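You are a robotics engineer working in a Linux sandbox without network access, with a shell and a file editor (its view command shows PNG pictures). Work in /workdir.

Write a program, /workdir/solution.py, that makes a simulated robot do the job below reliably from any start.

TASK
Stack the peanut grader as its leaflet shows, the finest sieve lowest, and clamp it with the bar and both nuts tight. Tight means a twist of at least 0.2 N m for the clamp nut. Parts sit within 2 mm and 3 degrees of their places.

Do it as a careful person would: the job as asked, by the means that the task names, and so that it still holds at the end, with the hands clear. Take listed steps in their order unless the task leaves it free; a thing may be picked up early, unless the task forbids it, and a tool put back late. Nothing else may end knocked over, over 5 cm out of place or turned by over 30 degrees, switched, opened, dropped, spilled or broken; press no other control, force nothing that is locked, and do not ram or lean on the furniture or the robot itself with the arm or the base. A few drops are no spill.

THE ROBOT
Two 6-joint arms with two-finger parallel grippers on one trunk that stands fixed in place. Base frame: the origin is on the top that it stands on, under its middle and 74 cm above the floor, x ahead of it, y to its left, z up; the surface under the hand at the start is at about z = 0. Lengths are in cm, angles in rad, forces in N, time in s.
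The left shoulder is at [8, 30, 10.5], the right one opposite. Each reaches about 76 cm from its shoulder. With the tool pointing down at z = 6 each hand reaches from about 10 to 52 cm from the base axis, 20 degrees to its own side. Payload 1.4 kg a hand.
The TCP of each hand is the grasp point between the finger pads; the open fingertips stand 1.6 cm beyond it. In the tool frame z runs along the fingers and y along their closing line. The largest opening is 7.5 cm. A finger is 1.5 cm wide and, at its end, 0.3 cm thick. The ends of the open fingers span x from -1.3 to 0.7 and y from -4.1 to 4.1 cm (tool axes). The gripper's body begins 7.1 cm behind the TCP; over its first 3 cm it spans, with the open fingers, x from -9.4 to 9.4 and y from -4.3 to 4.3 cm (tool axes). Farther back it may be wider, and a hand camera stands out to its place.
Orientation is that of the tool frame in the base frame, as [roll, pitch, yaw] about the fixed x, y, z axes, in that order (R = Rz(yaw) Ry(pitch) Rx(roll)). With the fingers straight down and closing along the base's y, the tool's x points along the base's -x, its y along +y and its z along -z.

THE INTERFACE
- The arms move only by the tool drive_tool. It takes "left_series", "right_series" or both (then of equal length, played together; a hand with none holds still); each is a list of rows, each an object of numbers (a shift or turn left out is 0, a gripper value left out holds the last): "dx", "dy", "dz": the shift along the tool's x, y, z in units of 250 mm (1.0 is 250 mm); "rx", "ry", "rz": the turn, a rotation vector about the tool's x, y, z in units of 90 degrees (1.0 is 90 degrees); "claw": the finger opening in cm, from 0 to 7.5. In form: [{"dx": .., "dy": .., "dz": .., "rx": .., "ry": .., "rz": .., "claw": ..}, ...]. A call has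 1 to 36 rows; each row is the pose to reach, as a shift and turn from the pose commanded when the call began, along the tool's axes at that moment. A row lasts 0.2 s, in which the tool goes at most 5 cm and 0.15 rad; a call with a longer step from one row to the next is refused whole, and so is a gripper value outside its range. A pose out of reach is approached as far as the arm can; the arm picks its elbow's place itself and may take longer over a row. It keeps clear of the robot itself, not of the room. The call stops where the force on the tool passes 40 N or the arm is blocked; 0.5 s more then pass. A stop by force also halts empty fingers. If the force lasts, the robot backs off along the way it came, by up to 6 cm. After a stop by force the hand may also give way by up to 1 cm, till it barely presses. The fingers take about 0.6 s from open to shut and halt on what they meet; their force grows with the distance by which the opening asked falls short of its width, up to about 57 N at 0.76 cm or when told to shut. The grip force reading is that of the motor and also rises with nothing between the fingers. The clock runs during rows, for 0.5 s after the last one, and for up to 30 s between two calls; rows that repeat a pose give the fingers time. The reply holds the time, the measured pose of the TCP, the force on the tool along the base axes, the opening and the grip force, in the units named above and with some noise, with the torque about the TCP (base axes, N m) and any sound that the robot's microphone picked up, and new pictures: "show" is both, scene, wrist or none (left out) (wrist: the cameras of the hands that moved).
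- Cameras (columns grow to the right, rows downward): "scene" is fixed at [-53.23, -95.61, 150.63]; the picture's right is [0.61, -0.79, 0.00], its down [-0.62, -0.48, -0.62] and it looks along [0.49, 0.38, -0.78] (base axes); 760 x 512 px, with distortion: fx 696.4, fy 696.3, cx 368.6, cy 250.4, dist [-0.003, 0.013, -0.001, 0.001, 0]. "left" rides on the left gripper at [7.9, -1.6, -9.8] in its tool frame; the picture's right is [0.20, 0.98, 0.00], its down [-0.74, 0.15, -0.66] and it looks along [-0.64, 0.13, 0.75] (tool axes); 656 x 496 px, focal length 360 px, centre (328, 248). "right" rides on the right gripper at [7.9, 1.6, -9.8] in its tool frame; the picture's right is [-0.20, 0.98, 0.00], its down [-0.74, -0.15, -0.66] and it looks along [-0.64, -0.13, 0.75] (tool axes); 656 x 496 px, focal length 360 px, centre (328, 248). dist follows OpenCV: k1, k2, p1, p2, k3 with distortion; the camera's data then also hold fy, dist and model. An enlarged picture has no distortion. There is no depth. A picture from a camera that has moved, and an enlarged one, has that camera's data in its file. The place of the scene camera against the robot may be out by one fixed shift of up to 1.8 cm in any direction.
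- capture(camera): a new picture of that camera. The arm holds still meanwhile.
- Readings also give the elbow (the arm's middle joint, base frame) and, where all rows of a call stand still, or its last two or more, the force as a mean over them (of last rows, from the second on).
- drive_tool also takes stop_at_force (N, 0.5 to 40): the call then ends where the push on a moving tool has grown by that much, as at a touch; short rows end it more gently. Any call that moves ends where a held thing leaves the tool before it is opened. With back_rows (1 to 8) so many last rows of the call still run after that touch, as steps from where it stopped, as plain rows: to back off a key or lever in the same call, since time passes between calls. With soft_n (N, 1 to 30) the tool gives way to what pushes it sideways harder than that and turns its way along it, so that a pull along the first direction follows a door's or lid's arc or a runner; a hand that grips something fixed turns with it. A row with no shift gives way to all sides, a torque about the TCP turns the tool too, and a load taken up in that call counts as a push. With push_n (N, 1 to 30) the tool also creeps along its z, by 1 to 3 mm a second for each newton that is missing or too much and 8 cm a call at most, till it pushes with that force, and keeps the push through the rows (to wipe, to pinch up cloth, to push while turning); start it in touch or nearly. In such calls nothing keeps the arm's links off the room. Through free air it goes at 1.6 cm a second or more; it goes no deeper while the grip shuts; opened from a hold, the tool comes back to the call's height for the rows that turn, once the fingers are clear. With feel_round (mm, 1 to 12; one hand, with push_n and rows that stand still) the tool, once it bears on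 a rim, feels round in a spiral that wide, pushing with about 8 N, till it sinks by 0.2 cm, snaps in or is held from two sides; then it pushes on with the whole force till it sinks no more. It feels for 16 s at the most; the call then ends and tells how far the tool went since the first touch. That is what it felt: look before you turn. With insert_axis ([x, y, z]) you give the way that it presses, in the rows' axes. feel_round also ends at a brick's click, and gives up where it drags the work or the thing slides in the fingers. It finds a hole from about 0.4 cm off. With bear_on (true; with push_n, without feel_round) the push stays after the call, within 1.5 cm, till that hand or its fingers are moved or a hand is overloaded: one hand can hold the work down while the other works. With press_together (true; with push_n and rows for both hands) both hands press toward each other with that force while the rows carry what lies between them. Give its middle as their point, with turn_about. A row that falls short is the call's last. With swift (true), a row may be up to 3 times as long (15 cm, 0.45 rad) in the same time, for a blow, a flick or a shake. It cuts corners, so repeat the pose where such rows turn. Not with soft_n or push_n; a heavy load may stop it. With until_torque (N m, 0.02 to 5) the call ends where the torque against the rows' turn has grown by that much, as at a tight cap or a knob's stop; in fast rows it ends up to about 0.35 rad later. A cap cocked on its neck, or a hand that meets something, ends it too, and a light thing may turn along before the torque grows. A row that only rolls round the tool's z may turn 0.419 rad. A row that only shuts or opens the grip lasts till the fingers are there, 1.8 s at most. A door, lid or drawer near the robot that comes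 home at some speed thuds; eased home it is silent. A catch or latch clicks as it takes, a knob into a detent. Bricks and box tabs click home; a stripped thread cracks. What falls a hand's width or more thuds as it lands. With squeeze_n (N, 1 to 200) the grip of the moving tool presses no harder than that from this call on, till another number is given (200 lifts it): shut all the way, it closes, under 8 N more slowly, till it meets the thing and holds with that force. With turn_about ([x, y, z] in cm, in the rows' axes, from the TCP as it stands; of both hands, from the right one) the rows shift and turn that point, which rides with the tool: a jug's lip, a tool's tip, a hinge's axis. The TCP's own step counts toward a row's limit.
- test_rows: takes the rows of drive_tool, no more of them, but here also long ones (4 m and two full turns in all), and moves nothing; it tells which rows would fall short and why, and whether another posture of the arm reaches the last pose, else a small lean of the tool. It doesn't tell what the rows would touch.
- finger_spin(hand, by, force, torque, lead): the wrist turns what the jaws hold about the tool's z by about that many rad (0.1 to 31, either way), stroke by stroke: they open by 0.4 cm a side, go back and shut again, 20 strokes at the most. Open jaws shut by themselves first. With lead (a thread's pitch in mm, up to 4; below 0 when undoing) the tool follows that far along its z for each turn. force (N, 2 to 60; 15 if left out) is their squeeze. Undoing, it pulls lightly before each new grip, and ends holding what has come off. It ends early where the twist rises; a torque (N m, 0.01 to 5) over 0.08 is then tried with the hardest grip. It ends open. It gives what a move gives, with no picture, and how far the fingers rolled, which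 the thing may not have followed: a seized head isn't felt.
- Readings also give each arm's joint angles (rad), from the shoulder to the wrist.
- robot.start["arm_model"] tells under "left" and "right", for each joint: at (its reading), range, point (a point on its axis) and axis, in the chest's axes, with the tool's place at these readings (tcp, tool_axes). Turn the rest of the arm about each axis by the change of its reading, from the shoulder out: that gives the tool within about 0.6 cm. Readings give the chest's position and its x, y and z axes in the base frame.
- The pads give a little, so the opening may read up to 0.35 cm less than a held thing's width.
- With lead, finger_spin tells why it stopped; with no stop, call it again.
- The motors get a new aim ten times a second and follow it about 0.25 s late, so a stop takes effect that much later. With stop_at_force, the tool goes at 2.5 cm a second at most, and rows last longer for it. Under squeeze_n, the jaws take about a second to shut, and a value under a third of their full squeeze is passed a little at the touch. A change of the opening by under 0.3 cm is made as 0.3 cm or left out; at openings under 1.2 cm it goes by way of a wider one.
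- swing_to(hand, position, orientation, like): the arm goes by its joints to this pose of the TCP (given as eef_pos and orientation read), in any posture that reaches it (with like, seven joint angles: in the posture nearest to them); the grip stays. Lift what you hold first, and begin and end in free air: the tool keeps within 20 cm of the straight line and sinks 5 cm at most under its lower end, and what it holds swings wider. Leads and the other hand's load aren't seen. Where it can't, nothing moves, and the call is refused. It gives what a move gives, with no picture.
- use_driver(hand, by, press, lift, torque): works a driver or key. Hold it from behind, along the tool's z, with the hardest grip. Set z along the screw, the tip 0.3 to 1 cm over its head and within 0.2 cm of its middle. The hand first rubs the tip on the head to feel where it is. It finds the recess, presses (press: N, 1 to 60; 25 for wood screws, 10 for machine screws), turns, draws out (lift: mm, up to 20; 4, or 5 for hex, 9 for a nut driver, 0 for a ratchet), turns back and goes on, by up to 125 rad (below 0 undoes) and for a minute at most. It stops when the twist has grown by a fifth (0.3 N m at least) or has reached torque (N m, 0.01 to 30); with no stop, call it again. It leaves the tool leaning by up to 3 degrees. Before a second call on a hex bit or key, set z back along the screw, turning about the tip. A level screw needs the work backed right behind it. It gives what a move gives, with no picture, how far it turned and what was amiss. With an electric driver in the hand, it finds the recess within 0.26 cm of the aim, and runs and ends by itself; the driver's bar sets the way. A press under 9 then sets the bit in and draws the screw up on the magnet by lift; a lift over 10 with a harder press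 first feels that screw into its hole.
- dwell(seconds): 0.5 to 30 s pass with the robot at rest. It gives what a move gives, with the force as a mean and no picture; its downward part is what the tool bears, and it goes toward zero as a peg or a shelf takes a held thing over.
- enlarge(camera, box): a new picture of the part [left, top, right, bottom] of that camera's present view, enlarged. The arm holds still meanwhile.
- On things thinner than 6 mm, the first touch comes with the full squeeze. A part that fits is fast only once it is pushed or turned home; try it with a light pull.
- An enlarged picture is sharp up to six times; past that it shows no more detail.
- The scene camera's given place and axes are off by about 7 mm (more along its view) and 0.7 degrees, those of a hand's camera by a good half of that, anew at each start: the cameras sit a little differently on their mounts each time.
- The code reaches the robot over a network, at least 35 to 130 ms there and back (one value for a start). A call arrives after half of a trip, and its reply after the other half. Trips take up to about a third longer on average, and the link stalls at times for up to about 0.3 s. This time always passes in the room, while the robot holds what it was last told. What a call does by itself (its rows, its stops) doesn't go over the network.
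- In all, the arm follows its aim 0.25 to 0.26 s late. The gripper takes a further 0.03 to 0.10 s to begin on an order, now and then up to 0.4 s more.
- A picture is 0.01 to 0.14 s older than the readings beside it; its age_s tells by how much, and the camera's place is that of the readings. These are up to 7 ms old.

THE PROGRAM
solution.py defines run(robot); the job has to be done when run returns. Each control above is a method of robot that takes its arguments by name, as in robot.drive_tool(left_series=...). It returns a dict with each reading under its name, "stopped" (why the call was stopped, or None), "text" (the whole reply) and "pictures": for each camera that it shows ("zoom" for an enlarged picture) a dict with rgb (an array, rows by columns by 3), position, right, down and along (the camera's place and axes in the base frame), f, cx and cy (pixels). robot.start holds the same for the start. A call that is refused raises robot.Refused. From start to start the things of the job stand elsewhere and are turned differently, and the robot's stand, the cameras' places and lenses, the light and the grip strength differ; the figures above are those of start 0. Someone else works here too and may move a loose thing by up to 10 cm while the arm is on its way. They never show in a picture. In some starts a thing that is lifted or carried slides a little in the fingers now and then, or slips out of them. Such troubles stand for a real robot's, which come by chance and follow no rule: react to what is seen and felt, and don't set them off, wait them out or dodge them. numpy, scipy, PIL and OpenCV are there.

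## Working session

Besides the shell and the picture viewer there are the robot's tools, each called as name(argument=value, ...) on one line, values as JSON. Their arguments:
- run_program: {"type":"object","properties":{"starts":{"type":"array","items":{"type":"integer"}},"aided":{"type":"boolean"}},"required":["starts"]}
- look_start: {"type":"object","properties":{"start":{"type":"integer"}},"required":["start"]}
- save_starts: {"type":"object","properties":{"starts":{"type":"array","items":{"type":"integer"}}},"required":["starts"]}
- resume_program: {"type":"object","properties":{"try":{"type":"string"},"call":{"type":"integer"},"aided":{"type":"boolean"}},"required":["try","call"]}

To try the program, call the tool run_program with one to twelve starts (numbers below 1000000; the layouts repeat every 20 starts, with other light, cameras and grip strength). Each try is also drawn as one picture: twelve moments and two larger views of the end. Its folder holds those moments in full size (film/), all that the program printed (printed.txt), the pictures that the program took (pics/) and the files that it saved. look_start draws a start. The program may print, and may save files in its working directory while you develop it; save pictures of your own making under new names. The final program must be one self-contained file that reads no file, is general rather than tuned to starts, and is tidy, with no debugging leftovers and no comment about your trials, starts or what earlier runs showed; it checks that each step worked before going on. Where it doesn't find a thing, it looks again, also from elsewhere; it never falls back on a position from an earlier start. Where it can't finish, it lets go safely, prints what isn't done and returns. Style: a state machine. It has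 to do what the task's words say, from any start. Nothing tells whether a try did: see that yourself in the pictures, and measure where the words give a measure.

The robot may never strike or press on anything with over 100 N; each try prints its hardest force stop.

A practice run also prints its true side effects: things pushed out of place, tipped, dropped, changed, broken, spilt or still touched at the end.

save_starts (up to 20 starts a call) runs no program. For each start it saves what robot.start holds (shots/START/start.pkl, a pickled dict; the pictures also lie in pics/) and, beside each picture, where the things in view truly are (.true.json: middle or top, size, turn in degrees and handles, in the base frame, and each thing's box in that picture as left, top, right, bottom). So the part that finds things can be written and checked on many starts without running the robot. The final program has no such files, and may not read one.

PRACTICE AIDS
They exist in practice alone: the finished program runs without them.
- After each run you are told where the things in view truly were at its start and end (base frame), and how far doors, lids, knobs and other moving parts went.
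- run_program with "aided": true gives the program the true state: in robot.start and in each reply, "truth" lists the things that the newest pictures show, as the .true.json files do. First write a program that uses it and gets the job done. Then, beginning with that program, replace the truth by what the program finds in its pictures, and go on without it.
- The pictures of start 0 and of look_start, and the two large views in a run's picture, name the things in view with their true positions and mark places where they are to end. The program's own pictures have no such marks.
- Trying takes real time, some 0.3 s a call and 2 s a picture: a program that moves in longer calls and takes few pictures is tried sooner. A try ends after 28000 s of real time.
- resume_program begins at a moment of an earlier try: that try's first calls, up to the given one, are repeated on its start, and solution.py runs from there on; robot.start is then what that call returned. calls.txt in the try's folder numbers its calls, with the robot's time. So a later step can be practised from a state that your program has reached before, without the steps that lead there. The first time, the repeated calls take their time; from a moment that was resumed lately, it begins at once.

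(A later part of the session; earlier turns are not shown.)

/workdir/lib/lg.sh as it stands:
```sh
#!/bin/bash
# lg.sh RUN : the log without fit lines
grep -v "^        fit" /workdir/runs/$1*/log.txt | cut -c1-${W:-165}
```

run_program(starts=[129,133,148,150,155,156,159], aided=true)

```text
start 129: the program ran to its end; ended at 1612 s after 796 calls; force stops 0; side effects: grader sieve is still touched; grader nut0 is still touched; grader nut1 is still touched; picture: runs/046_start129/film.png
truly, at the start (base frame, cm): grader stand middle [43.3, -3.4, 11.4], turned 5.0 degrees; catch pan middle [28.5, -17.0, 2.9], turned -90.0 degrees; blue sieve middle [45.0, 30.5, 2.9], turned -90.0 degrees; green sieve middle [50.2, -30.4, 2.9], turned 28.0 degrees; yellow sieve middle [32.1, 21.2, 2.9], turned -169.0 degrees; red sieve middle [30.8, 37.4, 2.9], turned -173.0 degrees; grader lid middle [29.4, -30.4, 2.6], turned 36.0 degrees; clamp bar middle [13.0, -9.5, 0.6], turned -87.0 degrees; clamp nut middle [54.7, 30.8, 1.3], turned 149.0 degrees; clamp nut middle [39.5, -23.7, 1.9], turned 9.0 degrees; peanut grader board middle [37.0, 0.0, 0.6], turned -90.0 degrees; peanut grader leaflet middle [64.2, 0.0, 13.3], turned -90.0 degrees
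truly, at the end (base frame, cm): grader stand middle [43.3, -3.4, 11.4], turned 5.0 degrees; catch pan middle [43.4, -3.5, 4.4], turned -100.0 degrees; blue sieve middle [43.5, -3.5, 7.1], turned -93.0 degrees; green sieve middle [43.6, -3.6, 9.9], turned 63.0 degrees; yellow sieve middle [43.7, -3.6, 12.6], turned 166.0 degrees; red sieve middle [43.7, -3.6, 15.4], turned 148.0 degrees; grader lid middle [43.8, -3.7, 17.8], turned 93.0 degrees; clamp bar middle [43.3, -3.4, 19.8], turned -175.0 degrees; clamp nut middle [43.2, -4.4, 24.1], turned -178.0 degrees; clamp nut middle [36.4, -4.1, 21.1], turned 70.0 degrees; peanut grader board middle [37.0, 0.0, 0.6], turned -90.0 degrees; peanut grader leaflet middle [64.2, 0.0, 13.3], turned -90.0 degrees; new year tray board middle [56.0, -15.3, 62.6], turned -90.0 degrees
[718] start_nut: the stand is out of sight
[726] align: the second nut is not in the hand
[734] align: the second nut is not in the hand
[781] align: the second nut is not in the hand
[785] carry: the second nut is not in the hand
[787] carry: the left hand finds no free way
[789] recover: the left hand does not reach that far
[791] recover: the left hand is held back
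[793] recover: the left hand does not reach that far
[795] recover: the left hand does not reach that far
END pan [ 0.09 -0.11  1.5 ] blu [ 0.19 -0.12  4.2 ] gre [ 0.28 -0.23  7.  ] yel [ 0.38 -0.23  9.7 ] red [ 0.38 -0.23 12.5 ] lid [ 0.47 -0.34 15.2 ] bar [-0.  0. 18.] fir [-0.19 -0.99 22.2 ] sec [-6.93 -0.1  19.2 ]
built 8 tight 1 setbacks {'lid': 1, 'second nut': 3} calls 796 t 1611.5 cpu 149

start 133: the program ran to its end; ended at 1735 s after 919 calls; force stops 0; side effects: none; picture: runs/046_start133/film.png
truly, at the start (base frame, cm): grader stand middle [37.7, 1.9, 11.4], turned -5.0 degrees; catch pan middle [20.3, -15.6, 2.9], turned 24.0 degrees; blue sieve middle [41.9, 16.8, 2.9], turned 163.0 degrees; green sieve middle [42.8, -33.4, 2.9], turned -4.0 degrees; yellow sieve middle [25.5, 18.4, 2.9], turned -176.0 degrees; red sieve middle [42.5, 35.6, 2.9], turned 75.0 degrees; grader lid middle [27.2, -38.0, 2.4], turned 115.0 degrees; clamp bar middle [24.0, 1.0, 1.8], turned -89.0 degrees; clamp nut middle [54.3, 31.1, 1.4], turned 79.0 degrees; clamp nut middle [35.2, -17.3, 1.9], turned 60.0 degrees; peanut grader board middle [36.5, 1.2, 0.6], turned -89.0 degrees; peanut grader leaflet middle [64.7, 2.7, 13.3], turned -90.0 degrees
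truly, at the end (base frame, cm): grader stand middle [37.6, 1.9, 11.4], turned -5.0 degrees; catch pan middle [37.6, 1.9, 4.3], turned -32.0 degrees; blue sieve middle [37.7, 2.0, 7.1], turned 164.0 degrees; green sieve middle [37.7, 2.0, 9.8], turned 39.0 degrees; yellow sieve middle [37.7, 2.0, 12.6], turned -149.0 degrees; red sieve middle [37.7, 1.9, 15.3], turned 69.0 degrees; grader lid middle [37.7, 1.9, 17.8], turned -115.0 degrees; clamp bar middle [37.7, 1.9, 19.8], turned -5.0 degrees; clamp nut middle [44.6, 1.3, 21.1], turned 13.0 degrees; clamp nut middle [30.7, 2.5, 21.1], turned 86.0 degrees
The grader is stacked and clamped.
END pan [0.  0.  1.4] blu [0.09 0.11 4.2 ] gre [0.09 0.11 6.9 ] yel [0.09 0.11 9.7 ] red [ 0.1   0.01 12.4 ] lid [ 0.1   0.01 15.2 ] bar [ 0.1   0.01 18.  ] fir [ 7.03  0.01 19.2 ] sec [-6.93 -0.   19.2 ]
built 9 tight 2 setbacks {'green': 1, 'second nut': 2} calls 919 t 1734.9 cpu 97

start 148: the program ran to its end; ended at 1594 s after 799 calls; force stops 0; side effects: none; picture: runs/046_start148/film.png
truly, at the start (base frame, cm): grader stand middle [43.8, 5.6, 11.4], turned -91.0 degrees; catch pan middle [16.2, -5.9, 2.5], turned -12.0 degrees; blue sieve middle [39.9, 42.4, 2.9], turned 15.0 degrees; green sieve middle [46.5, -24.9, 2.9], turned -172.0 degrees; yellow sieve middle [28.5, 26.3, 2.9], turned 151.0 degrees; red sieve middle [20.1, 41.5, 2.9], turned -153.0 degrees; grader lid middle [20.4, -21.4, 2.6], turned 175.0 degrees; clamp bar middle [20.1, 5.7, 1.8], turned 164.0 degrees; clamp nut middle [49.0, 23.9, 1.9], turned -13.0 degrees; clamp nut middle [37.7, -10.3, 1.9], turned 117.0 degrees; peanut grader board middle [35.5, 7.8, 0.6], turned -89.0 degrees; peanut grader leaflet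 middle [64.2, 10.0, 13.3], turned -90.0 degrees
truly, at the end (base frame, cm): grader stand middle [43.8, 5.6, 11.4], turned -91.0 degrees; blue sieve middle [43.7, 5.6, 7.1], turned -109.0 degrees; green sieve middle [43.8, 5.6, 9.8], turned -110.0 degrees; yellow sieve middle [43.7, 5.6, 12.6], turned 91.0 degrees; red sieve middle [43.8, 5.6, 15.3], turned 106.0 degrees; grader lid middle [43.7, 5.6, 17.8], turned -126.0 degrees; clamp bar middle [43.8, 5.6, 19.8], turned -91.0 degrees; clamp nut middle [43.9, 12.6, 21.1], turned 2.0 degrees; clamp nut middle [43.6, -1.4, 21.1], turned 139.0 degrees
The grader is stacked and clamped.
END blu [ 0.  -0.1  4.2] gre [0.  0.  6.9] yel [ 0.  -0.1  9.7] red [ 0.   0.  12.4] lid [ 0.  -0.1 15.2] bar [ 0.  0. 18.] fir [-7.   -0.02 19.2 ] sec [ 7.   -0.08 19.2 ]
built 9 tight 2 setbacks {'green': 1} calls 799 t 1593.5 cpu 78

start 150: the program ran to its end; ended at 2397 s after 1108 calls; force stops 0; side effects: none; picture: runs/046_start150/film.png
truly, at the start (base frame, cm): grader stand middle [43.9, 0.8, 11.4], turned -84.0 degrees; catch pan middle [24.1, -17.2, 2.9], turned 56.0 degrees; blue sieve middle [50.0, 29.8, 2.9], turned 145.0 degrees; green sieve middle [48.7, -34.6, 2.9], turned -105.0 degrees; yellow sieve middle [19.9, 16.8, 2.9], turned -63.0 degrees; red sieve middle [30.9, 39.1, 2.7], turned -109.0 degrees; grader lid middle [26.0, -37.4, 2.6], turned -13.0 degrees; clamp bar middle [26.2, 0.8, 1.8], turned -36.0 degrees; clamp nut middle [35.6, 16.3, 1.9], turned -125.0 degrees; clamp nut middle [47.6, -13.1, 1.9], turned 146.0 degrees; peanut grader board middle [35.0, 0.0, 0.6], turned -91.0 degrees; peanut grader leaflet middle [64.2, 0.0, 13.3], turned -90.0 degrees
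truly, at the end (base frame, cm): grader stand middle [43.7, 0.9, 11.4], turned -83.0 degrees; catch pan middle [43.7, 0.9, 4.3], turned 66.0 degrees; blue sieve middle [43.7, 0.8, 7.1], turned 87.0 degrees; green sieve middle [43.7, 0.8, 9.8], turned -32.0 degrees; yellow sieve middle [43.7, 0.7, 12.6], turned -103.0 degrees; red sieve middle [43.7, 0.6, 15.3], turned 171.0 degrees; grader lid middle [43.7, 0.5, 17.8], turned 63.0 degrees; clamp bar middle [43.7, 0.9, 19.8], turned -83.0 degrees; clamp nut middle [52.6, -13.0, 1.2], turned -102.0 degrees; clamp nut middle [42.9, 7.8, 21.1], turned -152.0 degrees; peanut grader board middle [35.0, 0.0, 0.6], turned -91.0 degrees; peanut grader leaflet middle [64.2, 0.0, 13.3], turned -90.0 degrees; lid finial middle [44.0, 1.7, 64.7], turned -90.0 degrees; window lid middle [59.0, 11.2, 66.1], turned -90.0 degrees; new year tray board middle [56.0, -15.3, 62.6], turned -90.0 degrees
[478] start_nut: the first nut does not go in
[883] reach: no grip reaches the second nut
[920] find: the second nut is nowhere to be seen
[952] find: the second nut is nowhere to be seen
[985] find: the second nut is nowhere to be seen
[1013] reach: no grip reaches the tumbled second nut
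[1083] grasp: the left hand is held back
[1085] recover: left arm: stopped in row 1 (left hand): the held thing left the tool; the commanded pose is now the measured one
[1105] grasp: the second nut has moved
END pan [0.  0.  1.4] blu [ 0.1  -0.01  4.2 ] gre [ 0.1  -0.01  6.9 ] yel [ 0.2  -0.02  9.7 ] red [ 0.3  -0.04 12.4 ] lid [ 0.4  -0.05 15.2 ] bar [ 0.  0. 18.] fir [14.8   6.59 -0.43] sec [-6.95  0.05 19.2 ]
built 8 tight 1 setbacks {'first nut': 5, 'second nut': 11} calls 1108 t 2396.9 cpu 294

start 155: the program ran to its end; ended at 1634 s after 800 calls; force stops 0; side effects: none; picture: runs/046_start155/film.png
truly, at the start (base frame, cm): grader stand middle [39.6, -11.8, 11.4], turned -51.0 degrees; catch pan middle [20.8, -18.5, 2.9], turned 179.0 degrees; blue sieve middle [44.3, 35.7, 2.9], turned 150.0 degrees; green sieve middle [50.1, -33.9, 2.9], turned -3.0 degrees; yellow sieve middle [23.8, 15.7, 2.9], turned -180.0 degrees; red sieve middle [38.2, 12.5, 2.9], turned 174.0 degrees; grader lid middle [24.0, -31.2, 2.6], turned -163.0 degrees; clamp bar middle [23.2, -0.9, 1.8], turned -90.0 degrees; clamp nut middle [48.0, 13.5, 1.9], turned -39.0 degrees; clamp nut middle [41.0, -29.4, 1.9], turned 105.0 degrees; peanut grader board middle [35.7, -0.8, 0.6], turned -90.0 degrees; peanut grader leaflet middle [64.5, 2.0, 13.3], turned -90.0 degrees
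truly, at the end (base frame, cm): grader stand middle [39.6, -11.8, 11.4], turned -51.0 degrees; catch pan middle [39.6, -11.9, 4.3], turned -123.0 degrees; blue sieve middle [39.5, -11.9, 7.1], turned 173.0 degrees; green sieve middle [39.5, -11.9, 9.8], turned -18.0 degrees; yellow sieve middle [39.5, -11.9, 12.6], turned 101.0 degrees; red sieve middle [39.5, -11.9, 15.3], turned 124.0 degrees; grader lid middle [39.5, -11.9, 17.8], turned -83.0 degrees; clamp bar middle [39.5, -11.8, 19.8], turned 129.0 degrees; clamp nut middle [44.0, -17.2, 21.1], turned -61.0 degrees; clamp nut middle [35.2, -6.4, 21.1], turned 169.0 degrees
The grader is stacked and clamped.
END pan [ 0.08 -0.06  1.4 ] blu [ 0.01 -0.14  4.2 ] gre [ 0.01 -0.14  6.9 ] yel [ 0.01 -0.14  9.7 ] red [ 0.01 -0.14 12.4 ] lid [ 0.01 -0.14 15.2 ] bar [-0.06 -0.08 18.  ] fir [ 6.97  0.02 19.2 ] sec [-6.97 -0.02 19.2 ]
built 9 tight 2 setbacks {'bar': 1} calls 800 t 1633.8 cpu 81

start 156: the program ran to its end; ended at 2081 s after 1058 calls; force stops 0; side effects: none; picture: runs/046_start156/film.png
truly, at the start (base frame, cm): grader stand middle [36.4, -1.3, 11.4], turned -89.0 degrees; catch pan middle [21.5, -19.0, 2.9], turned -176.0 degrees; blue sieve middle [51.4, 33.5, 2.8], turned 65.0 degrees; green sieve middle [39.5, -24.1, 2.9], turned 137.0 degrees; yellow sieve middle [20.0, 15.7, 2.9], turned 97.0 degrees; red sieve middle [25.5, 28.5, 2.9], turned 94.0 degrees; grader lid middle [23.6, -32.2, 2.6], turned -110.0 degrees; clamp bar middle [20.0, -1.1, 1.8], turned 141.0 degrees; clamp nut middle [38.6, 12.1, 1.9], turned -67.0 degrees; clamp nut middle [47.4, -11.0, 1.9], turned 92.0 degrees; peanut grader board middle [36.4, -1.3, 0.6], turned -89.0 degrees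; peanut grader leaflet middle [64.8, -2.2, 13.3], turned -91.0 degrees
truly, at the end (base frame, cm): grader stand middle [36.4, -1.3, 11.4], turned -89.0 degrees; catch pan middle [36.5, -1.4, 4.3], turned -108.0 degrees; blue sieve middle [36.5, -1.4, 7.1], turned -13.0 degrees; green sieve middle [36.4, -1.5, 9.8], turned -175.0 degrees; yellow sieve middle [36.4, -1.5, 12.6], turned 82.0 degrees; red sieve middle [36.3, -1.4, 15.3], turned -10.0 degrees; grader lid middle [36.4, -1.3, 17.8], turned 20.0 degrees; clamp bar middle [36.3, -1.4, 19.8], turned 90.0 degrees; clamp nut middle [36.3, 5.7, 21.1], turned 16.0 degrees; clamp nut middle [36.5, -8.3, 21.1], turned 110.0 degrees
The grader is stacked and clamped.
END pan [0.1 0.1 1.4] blu [0.1 0.1 4.2] gre [ 0.2 -0.   6.9] yel [ 0.2 -0.   9.7] red [ 0.1 -0.1 12.4] lid [-0.   0.  15.2] bar [ 0.1 -0.1 18. ] fir [-7.    0.02 19.2 ] sec [ 7.   -0.02 19.2 ]
built 9 tight 2 setbacks {'pan': 1, 'red': 8, 'lid': 1} calls 1058 t 2081.1 cpu 113

start 159: the program ran to its end; ended at 1516 s after 744 calls; force stops 0; side effects: none; picture: runs/046_start159/film.png
truly, at the start (base frame, cm): grader stand middle [36.8, -0.4, 11.4], turned -90.0 degrees; catch pan middle [21.8, -20.7, 2.9], turned -26.0 degrees; blue sieve middle [45.3, 33.6, 2.9], turned 139.0 degrees; green sieve middle [49.8, -31.0, 2.9], turned 33.0 degrees; yellow sieve middle [28.3, 16.6, 2.9], turned -90.0 degrees; red sieve middle [24.0, 31.9, 2.9], turned 12.0 degrees; grader lid middle [26.6, -36.5, 2.6], turned -77.0 degrees; clamp bar middle [21.1, 1.0, 1.8], turned 115.0 degrees; clamp nut middle [42.3, 20.0, 1.9], turned 81.0 degrees; clamp nut middle [50.2, -2.9, 1.9], turned 101.0 degrees; peanut grader board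 middle [36.8, -0.4, 0.6], turned -90.0 degrees; peanut grader leaflet middle [64.4, 0.1, 13.3], turned -90.0 degrees
truly, at the end (base frame, cm): grader stand middle [36.8, -0.4, 11.4], turned -90.0 degrees; catch pan middle [36.7, -0.4, 4.3], turned 51.0 degrees; blue sieve middle [36.7, -0.4, 7.1], turned 67.0 degrees; green sieve middle [36.7, -0.4, 9.8], turned 100.0 degrees; yellow sieve middle [36.7, -0.4, 12.6], turned -168.0 degrees; red sieve middle [36.7, -0.5, 15.3], turned -89.0 degrees; grader lid middle [36.8, -0.5, 17.8], turned 33.0 degrees; clamp bar middle [36.8, -0.4, 19.8], turned 90.0 degrees; clamp nut middle [36.8, 6.6, 21.1], turned 88.0 degrees; clamp nut middle [36.7, -7.4, 21.1], turned 102.0 degrees
The grader is stacked and clamped.
END pan [-0.  -0.1  1.4] blu [-0.  -0.1  4.2] gre [-0.  -0.1  6.9] yel [-0.  -0.1  9.7] red [ 0.1 -0.1 12.4] lid [ 0.1  0.  15.2] bar [ 0.  0. 18.] fir [-7.   0.  19.2] sec [ 7.  -0.1 19.2]
built 9 tight 2 setbacks {'pan': 2} calls 744 t 1515.9 cpu 69
```

```bash
cd /workdir; ls runs | tail -12; W=170 lib/lg.sh 046_start129 | tail -150
```

```text
045_start142
045_start143
045_start147
045_start151
045_start154
046_start129
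046_start133
046_start148
046_start150
046_start155
046_start156
046_start159
    shut [544] 2.74
    shut [545] 2.66
    piece [546] twist 0.15 F [5.8, 0.8, 5.7] grip 27.0 lag [ 0.16 -0.1  -0.3 ] -0.7
    piece [547] twist 0.17 F [6.4, 1.3, 5.2] grip 26.5 lag [ 0.22 -0.12 -0.27] -0.8
    piece [548] twist 0.14 F [3.8, 3.2, 5.1] grip 27.2 lag [ 0.26 -0.11 -0.29] -1.1
    piece [549] twist 0.15 F [-4.6, -5.0, 1.3] grip 27.5 lag [ 0.3  -0.18 -0.22] -1.4
    piece [550] twist 0.1 F [-3.8, -5.4, 0.4] grip 26.7 lag [ 0.34 -0.22 -0.23] -1.1
    piece [551] twist 0.13 F [-3.0, -6.0, 0.1] grip 26.6 lag [ 0.36 -0.23 -0.24] -1.1
    piece [552] twist 0.1 F [-3.2, -5.9, 0.1] grip 27.2 lag [ 0.35 -0.24 -0.24] -1.2
    relax [552] twist 0.1 F [-3.2, -5.9, 0.1] grip 27.2
turn_nut first nut [555] t=1081 cpu=81 real=1878
        settle 0 calls [-0.02 -0.11 -0.01] -> [-0.02 -0.11 -0.01] [-0.06  0.02  0.2 ]
    shut [556] 2.66
    shut [557] 2.59
    piece [558] twist 0.13 F [5.4, 1.8, 4.1] grip 26.8 lag [ 0.14 -0.24 -0.13] -1.1
    piece [559] twist 0.12 F [5.9, 2.0, 4.8] grip 27.3 lag [ 0.13 -0.22 -0.16] -0.9
    piece [560] twist 0.15 F [4.5, 2.9, 4.9] grip 27.0 lag [ 0.16 -0.24 -0.18] -0.8
    piece [561] twist 0.14 F [-2.7, -4.1, -0.4] grip 27.2 lag [ 0.21 -0.23 -0.09] -1.1
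    piece [562] twist 0.14 F [-2.7, -4.9, 0.6] grip 26.8 lag [ 0.22 -0.26 -0.12] -1.5
    piece [563] twist 0.11 F [-2.9, -6.1, 0.2] grip 26.0 lag [ 0.27 -0.26 -0.11] -1.4
    piece [564] twist 0.18 F [-2.0, -5.7, 0.0] grip 27.2 lag [ 0.27 -0.26 -0.13] -1.1
    relax [564] twist 0.18 F [-2.0, -5.7, 0.0] grip 27.2
turn_nut first nut [567] t=1101 cpu=82 real=1947
        settle 0 calls [-0.04 -0.06 -0.01] -> [-0.04 -0.06 -0.01] [-0.01  0.09 -0.07]
    shut [568] 2.74
    shut [569] 2.66
    piece [570] twist 0.15 F [6.5, 1.0, 5.0] grip 26.8 lag [ 0.15 -0.21 -0.12] -0.8
    piece [571] twist 0.13 F [6.5, 2.2, 4.9] grip 26.8 lag [ 0.16 -0.21 -0.11] -0.9
    piece [572] twist 0.15 F [5.5, 1.8, 5.0] grip 27.6 lag [ 0.21 -0.19 -0.13] -1.0
    piece [573] twist 0.15 F [-4.5, -4.1, 0.3] grip 27.0 lag [ 0.21 -0.24 -0.04] -1.0
    piece [574] twist 0.12 F [-3.7, -5.9, 0.1] grip 26.8 lag [ 0.26 -0.25 -0.08] -1.1
    piece [575] twist 0.22 F [-2.0, -6.3, -0.6] grip 26.5 lag [ 0.31 -0.25 -0.08] -1.3
    piece [576] twist 0.25 F [-3.2, -7.5, -0.2] grip 26.6 lag [ 0.28 -0.28 -0.07] -1.0
    relax [576] twist 0.25 F [-3.2, -7.5, -0.2] grip 26.6
turn_nut first nut [579] t=1122 cpu=82 real=2020
    placed [580] first nut [-6.96  0.04 19.25] tilt 0.3 TRUE [-7.03  0.01 19.15] tilt 0
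        settle 0 calls [0.07 0.02 0.01] -> [0.07 0.02 0.01] [ 0.03 -0.13 -0.07]
    shut [581] 2.66
    shut [582] 2.63
    piece [583] twist 0.35 F [7.0, 0.6, 4.9] grip 28.1 lag [ 0.14 -0.08 -0.1 ] -1.4
    shut [584] 2.63
    piece [585] twist 0.18 F [5.6, 2.4, 4.6] grip 38.2 lag [ 0.16 -0.16 -0.07] -0.8
    shut [586] 2.59
    piece [587] twist 0.54 F [6.2, 1.2, 4.6] grip 39.0 lag [ 0.12 -0.27 -0.06] -2.5
    relax [587] twist 0.54 F [6.2, 1.2, 4.6] grip 39.0
    placed [590] first nut [-7.08 -0.05 19.26] tilt 0.8 TRUE [-7.03  0.01 19.15] tilt 0
choose first nut [591] t=1138 cpu=82 real=2079
reach second nut [593] t=1144 cpu=83 real=2085
    plan second nut right lean 45 side 0.0 pick -30 place [15. 45.] final False goal [42.61 -2.7  20.4 ] slant 0
find second nut [596] t=1150 cpu=84 real=2091
reach second nut [634] t=1273 cpu=123 real=2229
    plan second nut left lean 15 side 0.0 pick -90 place [-45.  50.] final False goal [24.06 -4.4   1.55] slant 25
reach second nut [638] t=1316 cpu=125 real=2255
    plan second nut left lean 15 side 0.0 pick -75 place [15. 50.] final False goal [23.95 -4.77  1.56] slant 26
grasp second nut [641] t=1326 cpu=126 real=2264
        settle 2 calls [ 0.06 -0.1   0.49] -> [-0.22 -0.01 -0.11] [-0.19  0.39  0.04]
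    shut [647] 2.59
carry second nut [649] t=1339 cpu=128 real=2279
set_down second nut [650] t=1346 cpu=128 real=2289
    relax [651] twist -0.05 F [0.3, -1.1, 4.7] grip 28.7
release second nut [652] t=1348 cpu=128 real=2297
reach second nut [655] t=1352 cpu=128 real=2301
    plan second nut right lean 45 side 0.0 pick 55 place [15. 45.] final False goal [42.61 -2.7  20.4 ] slant 0
grasp second nut [658] t=1366 cpu=129 real=2314
        settle 1 calls [0.08 0.18 0.15] -> [ 0.05 -0.03  0.18] [ 0.22  0.08 -0.28]
    shut [663] 2.63
carry second nut [665] t=1376 cpu=130 real=2330
    sight [667] [-0.11  0.09 -2.22] [ 0.23  0.03 -0.35] load [ 0.86 -0.03  1.86] F [-4.6, -5.3, -6.7] TRUE [ 0.19 -0.12 21.25] tilt 0
align second nut [667] t=1382 cpu=131 real=2339
    sight [668] [-0.12  0.08 -2.23] [ 0.24 -0.03 -0.29] load [ 0.86 -0.02  1.86] F [-4.3, -4.4, -6.5] TRUE [ 0.19 -0.12 21.35] tilt 0
        settle 4 calls [-0.04  0.11  0.24] -> [-0.03  0.04  0.01] [ 0.04 -0.07 -0.03]
    sight [674] [ 0.02  0.09 -0.41] [ 0.14 -0.32 -0.07] load [ 0.88 -0.03  1.83] F [2.9, 1.9, 0.0] TRUE [ 0.09 -0.11 19.45] tilt 0
lower second nut [674] t=1391 cpu=131 real=2353
    sight [676] [-0.06 -0.01 -0.13] [-0.5   0.24 -0.16] load [ 0.87 -0.02  1.83] F [5.7, 4.0, 5.9] TRUE [ 0.2  -0.02 19.15] tilt 0
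    relax [676] twist 0.12 F [5.7, 4.0, 5.9] grip 29.9
release second nut [677] t=1395 cpu=132 real=2366
reach second nut [680] t=1399 cpu=132 real=2371
    plan second nut left lean 65 side 0.0 pick -90 place [-20.  65.] final True goal [49.33 -1.83 20.4 ] slant 0
grasp second nut [684] t=1414 cpu=132 real=2384
        settle 1 calls [ 0.01 -0.1  -0.28] -> [-0.03 -0.12 -0.07] [-0.02  0.12 -0.08]
    shut [689] 2.63
carry second nut [691] t=1424 cpu=133 real=2397
    stroke left lean 65 -20..-85 merit 5.3
    sight [693] [ 0.06 -0.11 -2.68] [-0.15 -0.66 -0.01] load [0.7  0.01 1.34] F [-6.0, 7.1, -5.5] TRUE [ 6.16  0.46 21.65] tilt 0
align second nut [693] t=1429 cpu=134 real=2406
    sight [694] [ 0.08 -0.1  -2.69] [-0.19 -0.67  0.02] load [0.71 0.01 1.33] F [-4.8, 6.4, -4.8] TRUE [ 6.16  0.46 21.65] tilt 0
        settle 5 calls [ 0.08 -0.14  0.05] -> [-0.07 -0.06 -0.02] [ 0.12 -0.03  0.  ]
    sight [701] [-0.21  0.02 -1.57] [0.65 1.65 0.54] load [0.74 0.02 1.29] F [-1.7, 2.0, -2.7] TRUE [ 6.22  0.36 20.55] tilt 3
        settle 5 calls [-0.17  0.    0.01] -> [-0.05 -0.04 -0.12] [ 0.23 -0.04 -0.28]
    sight [707] [-0.09 -0.14 -1.63] [ 0.58  0.13 -0.28] load [0.79 0.02 1.23] F [0.4, 0.6, 1.5] TRUE [ 6.16  0.46 20.65] tilt 0
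        settle 3 calls [-0.08 -0.15 -0.07] -> [ 0.   -0.01  0.08] [-0.07 -0.11  0.1 ]
    sight [711] [ 0.06 -0.06 -1.49] [0.03 0.37 0.18] load [0.83 0.03 1.17] F [-4.9, 5.0, -3.8] TRUE [ 6.16  0.36 20.45] tilt 0
start_nut second nut [711] t=1451 cpu=135 real=2442
    sight [714] [ 0.13  0.18 -1.23] [ 0.98  1.67 11.5 ] load [0.87 0.02 1.12] F [4.9, -5.7, 4.1] TRUE [ 6.34  0.15 20.25] tilt 0
    relax [714] twist 0.1 F [4.9, -5.7, 4.1] grip 29.1
      [716 drive_tool] None the left tool went since the first touch: [-0.22, 0.15, -0.08]
    felt [716] t=1476
  TROUBLE the stand is out of sight
recover second nut [718] t=1478 cpu=137 real=2551
carry second nut [720] t=1482 cpu=138 real=2567
    stroke left lean 65 -20..-85 merit 5.3
    sight [722] [ 0.25  0.02 -2.61] [-0.26 -0.54 -0.16] load [1.02 0.01 0.68] F [-0.6, 0.6, 2.5] TRUE [ 6.54  0.13 21.65] tilt 0
align second nut [722] t=1485 cpu=138 real=2572
    sight [723] [ 0.39 -0.01 -2.54] [-0.37 -0.17 -0.08] load [1.04 0.02 0.65] F [0.6, 0.8, 3.6] TRUE [ 6.54  0.13 21.55] tilt 0
        settle 1 calls [0.07 0.11 0.13] -> [0.01 0.01 0.07] [-0.16 -0.07 -0.04]
  TROUBLE the second nut is not in the hand
recover second nut [726] t=1490 cpu=139 real=2580
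carry second nut [728] t=1493 cpu=139 real=2585
    stroke left lean 65 -20..-85 merit 5.3
    sight [730] [ 0.1   0.16 -2.72] [-0.16 -0.58  0.4 ] load [1.05 0.01 0.64] F [3.6, -3.1, 2.7] TRUE [ 6.62 -0.08 21.75] tilt 0
align second nut [730] t=1495 cpu=139 real=2590
    sight [731] [ 0.26  0.14 -2.63] [-0.19 -0.69  0.18] load [1.05 0.01 0.64] F [3.8, -3.8, 2.8] TRUE [ 6.62 -0.08 21.65] tilt 0
        settle 1 calls [ 0.11  0.12 -0.29] -> [-0.    0.04 -0.01] [0.16 0.16 0.12]
  TROUBLE the second nut is not in the hand
recover second nut [734] t=1500 cpu=140 real=2604
    relax [737] twist 0.03 F [4.2, -1.6, 0.8] grip 27.5
reach second nut [740] t=1513 cpu=140 real=2629
    plan second nut left lean 75 side 0.0 pick -100 place [-30.  75.] final True goal [49.51 -1.66 20.4 ] slant 0
grasp second nut [744] t=1530 cpu=140 real=2642
        settle 2 calls [-0.23  0.07  0.42] -> [ 0.03 -0.01  0.16] [-0.15 -0.42 -0.1 ]
    shut [750] 2.59
carry second nut [752] t=1540 cpu=141 real=2656
    stroke left lean 75 -30..-95 merit 4.7
    sight [754] [ 0.   -0.36 -2.59] [-1.55 -1.83 -0.95] load [0.83 0.01 0.93] F [-5.1, 6.0, -4.7] TRUE [ 6.26  0.86 21.35] tilt 3
align second nut [754] t=1546 cpu=141 real=2664
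    sight [755] [ 0.16 -0.41 -2.57] [-1.78 -1.6  -0.53] load [0.88 0.   0.86] F [-5.1, 5.6, -4.2] TRUE [ 6.26  0.86 21.35] tilt 3
        settle 4 calls [ 0.1  -0.09 -0.16] -> [-0.   -0.04 -0.02] [ 0.08 -0.   -0.19]
    sight [761] [-0.14 -0.   -1.67] [-3.69 -8.92  0.35] load [0.78 0.01 0.76] F [-5.2, 4.0, -2.5] TRUE [ 6.3   0.55 20.35] tilt 6
        settle 5 calls [-0.28  0.05 -0.22] -> [ 0.2  -0.22  0.09] [-3.54 -4.22 -0.1 ]
    sight [767] [ 0.23 -0.49 -1.47] [ 1.25  5.25 -1.38] load [0.66 0.12 0.8 ] F [2.7, -1.7, 3.5] TRUE [ 5.99  0.78 19.85] tilt 0
        settle 5 calls [ 0.05 -0.51  0.15] -> [ 0.1  -0.32  0.15] [-0.69 -0.5  -0.52]
    sight [774] [ 0.66 -0.48 -1.16] [-4.32 -9.04 -0.09] load [1.17 0.02 0.29] F [-6.6, 5.9, 2.9] TRUE [ 5.96  0.78 20.16] tilt 11
        settle 5 calls [ 0.49 -0.4   0.2 ] -> [-0.02 -0.12  0.17] [-0.36 -0.25 -0.24]
  TROUBLE the second nut is not in the hand
recover second nut [781] t=1579 cpu=143 real=2781
carry second nut [783] t=1582 cpu=144 real=2788
    stroke left lean 75 -30..-95 merit 4.7
  TROUBLE the second nut is not in the hand
recover second nut [785] t=1586 cpu=144 real=2801
carry second nut [787] t=1588 cpu=145 real=2813
    stroke left lean 75 -30..-95 merit 4.7
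  TROUBLE the left hand finds no free way
recover second nut [787] t=1588 cpu=148 real=2817
  TROUBLE the left hand does not reach that far
recover second nut [789] t=1597 cpu=148 real=2831
  TROUBLE the left hand is held back
recover second nut [791] t=1600 cpu=148 real=2855
  TROUBLE the left hand does not reach that far
recover second nut [793] t=1607 cpu=148 real=2877
  TROUBLE the left hand does not reach that far
```

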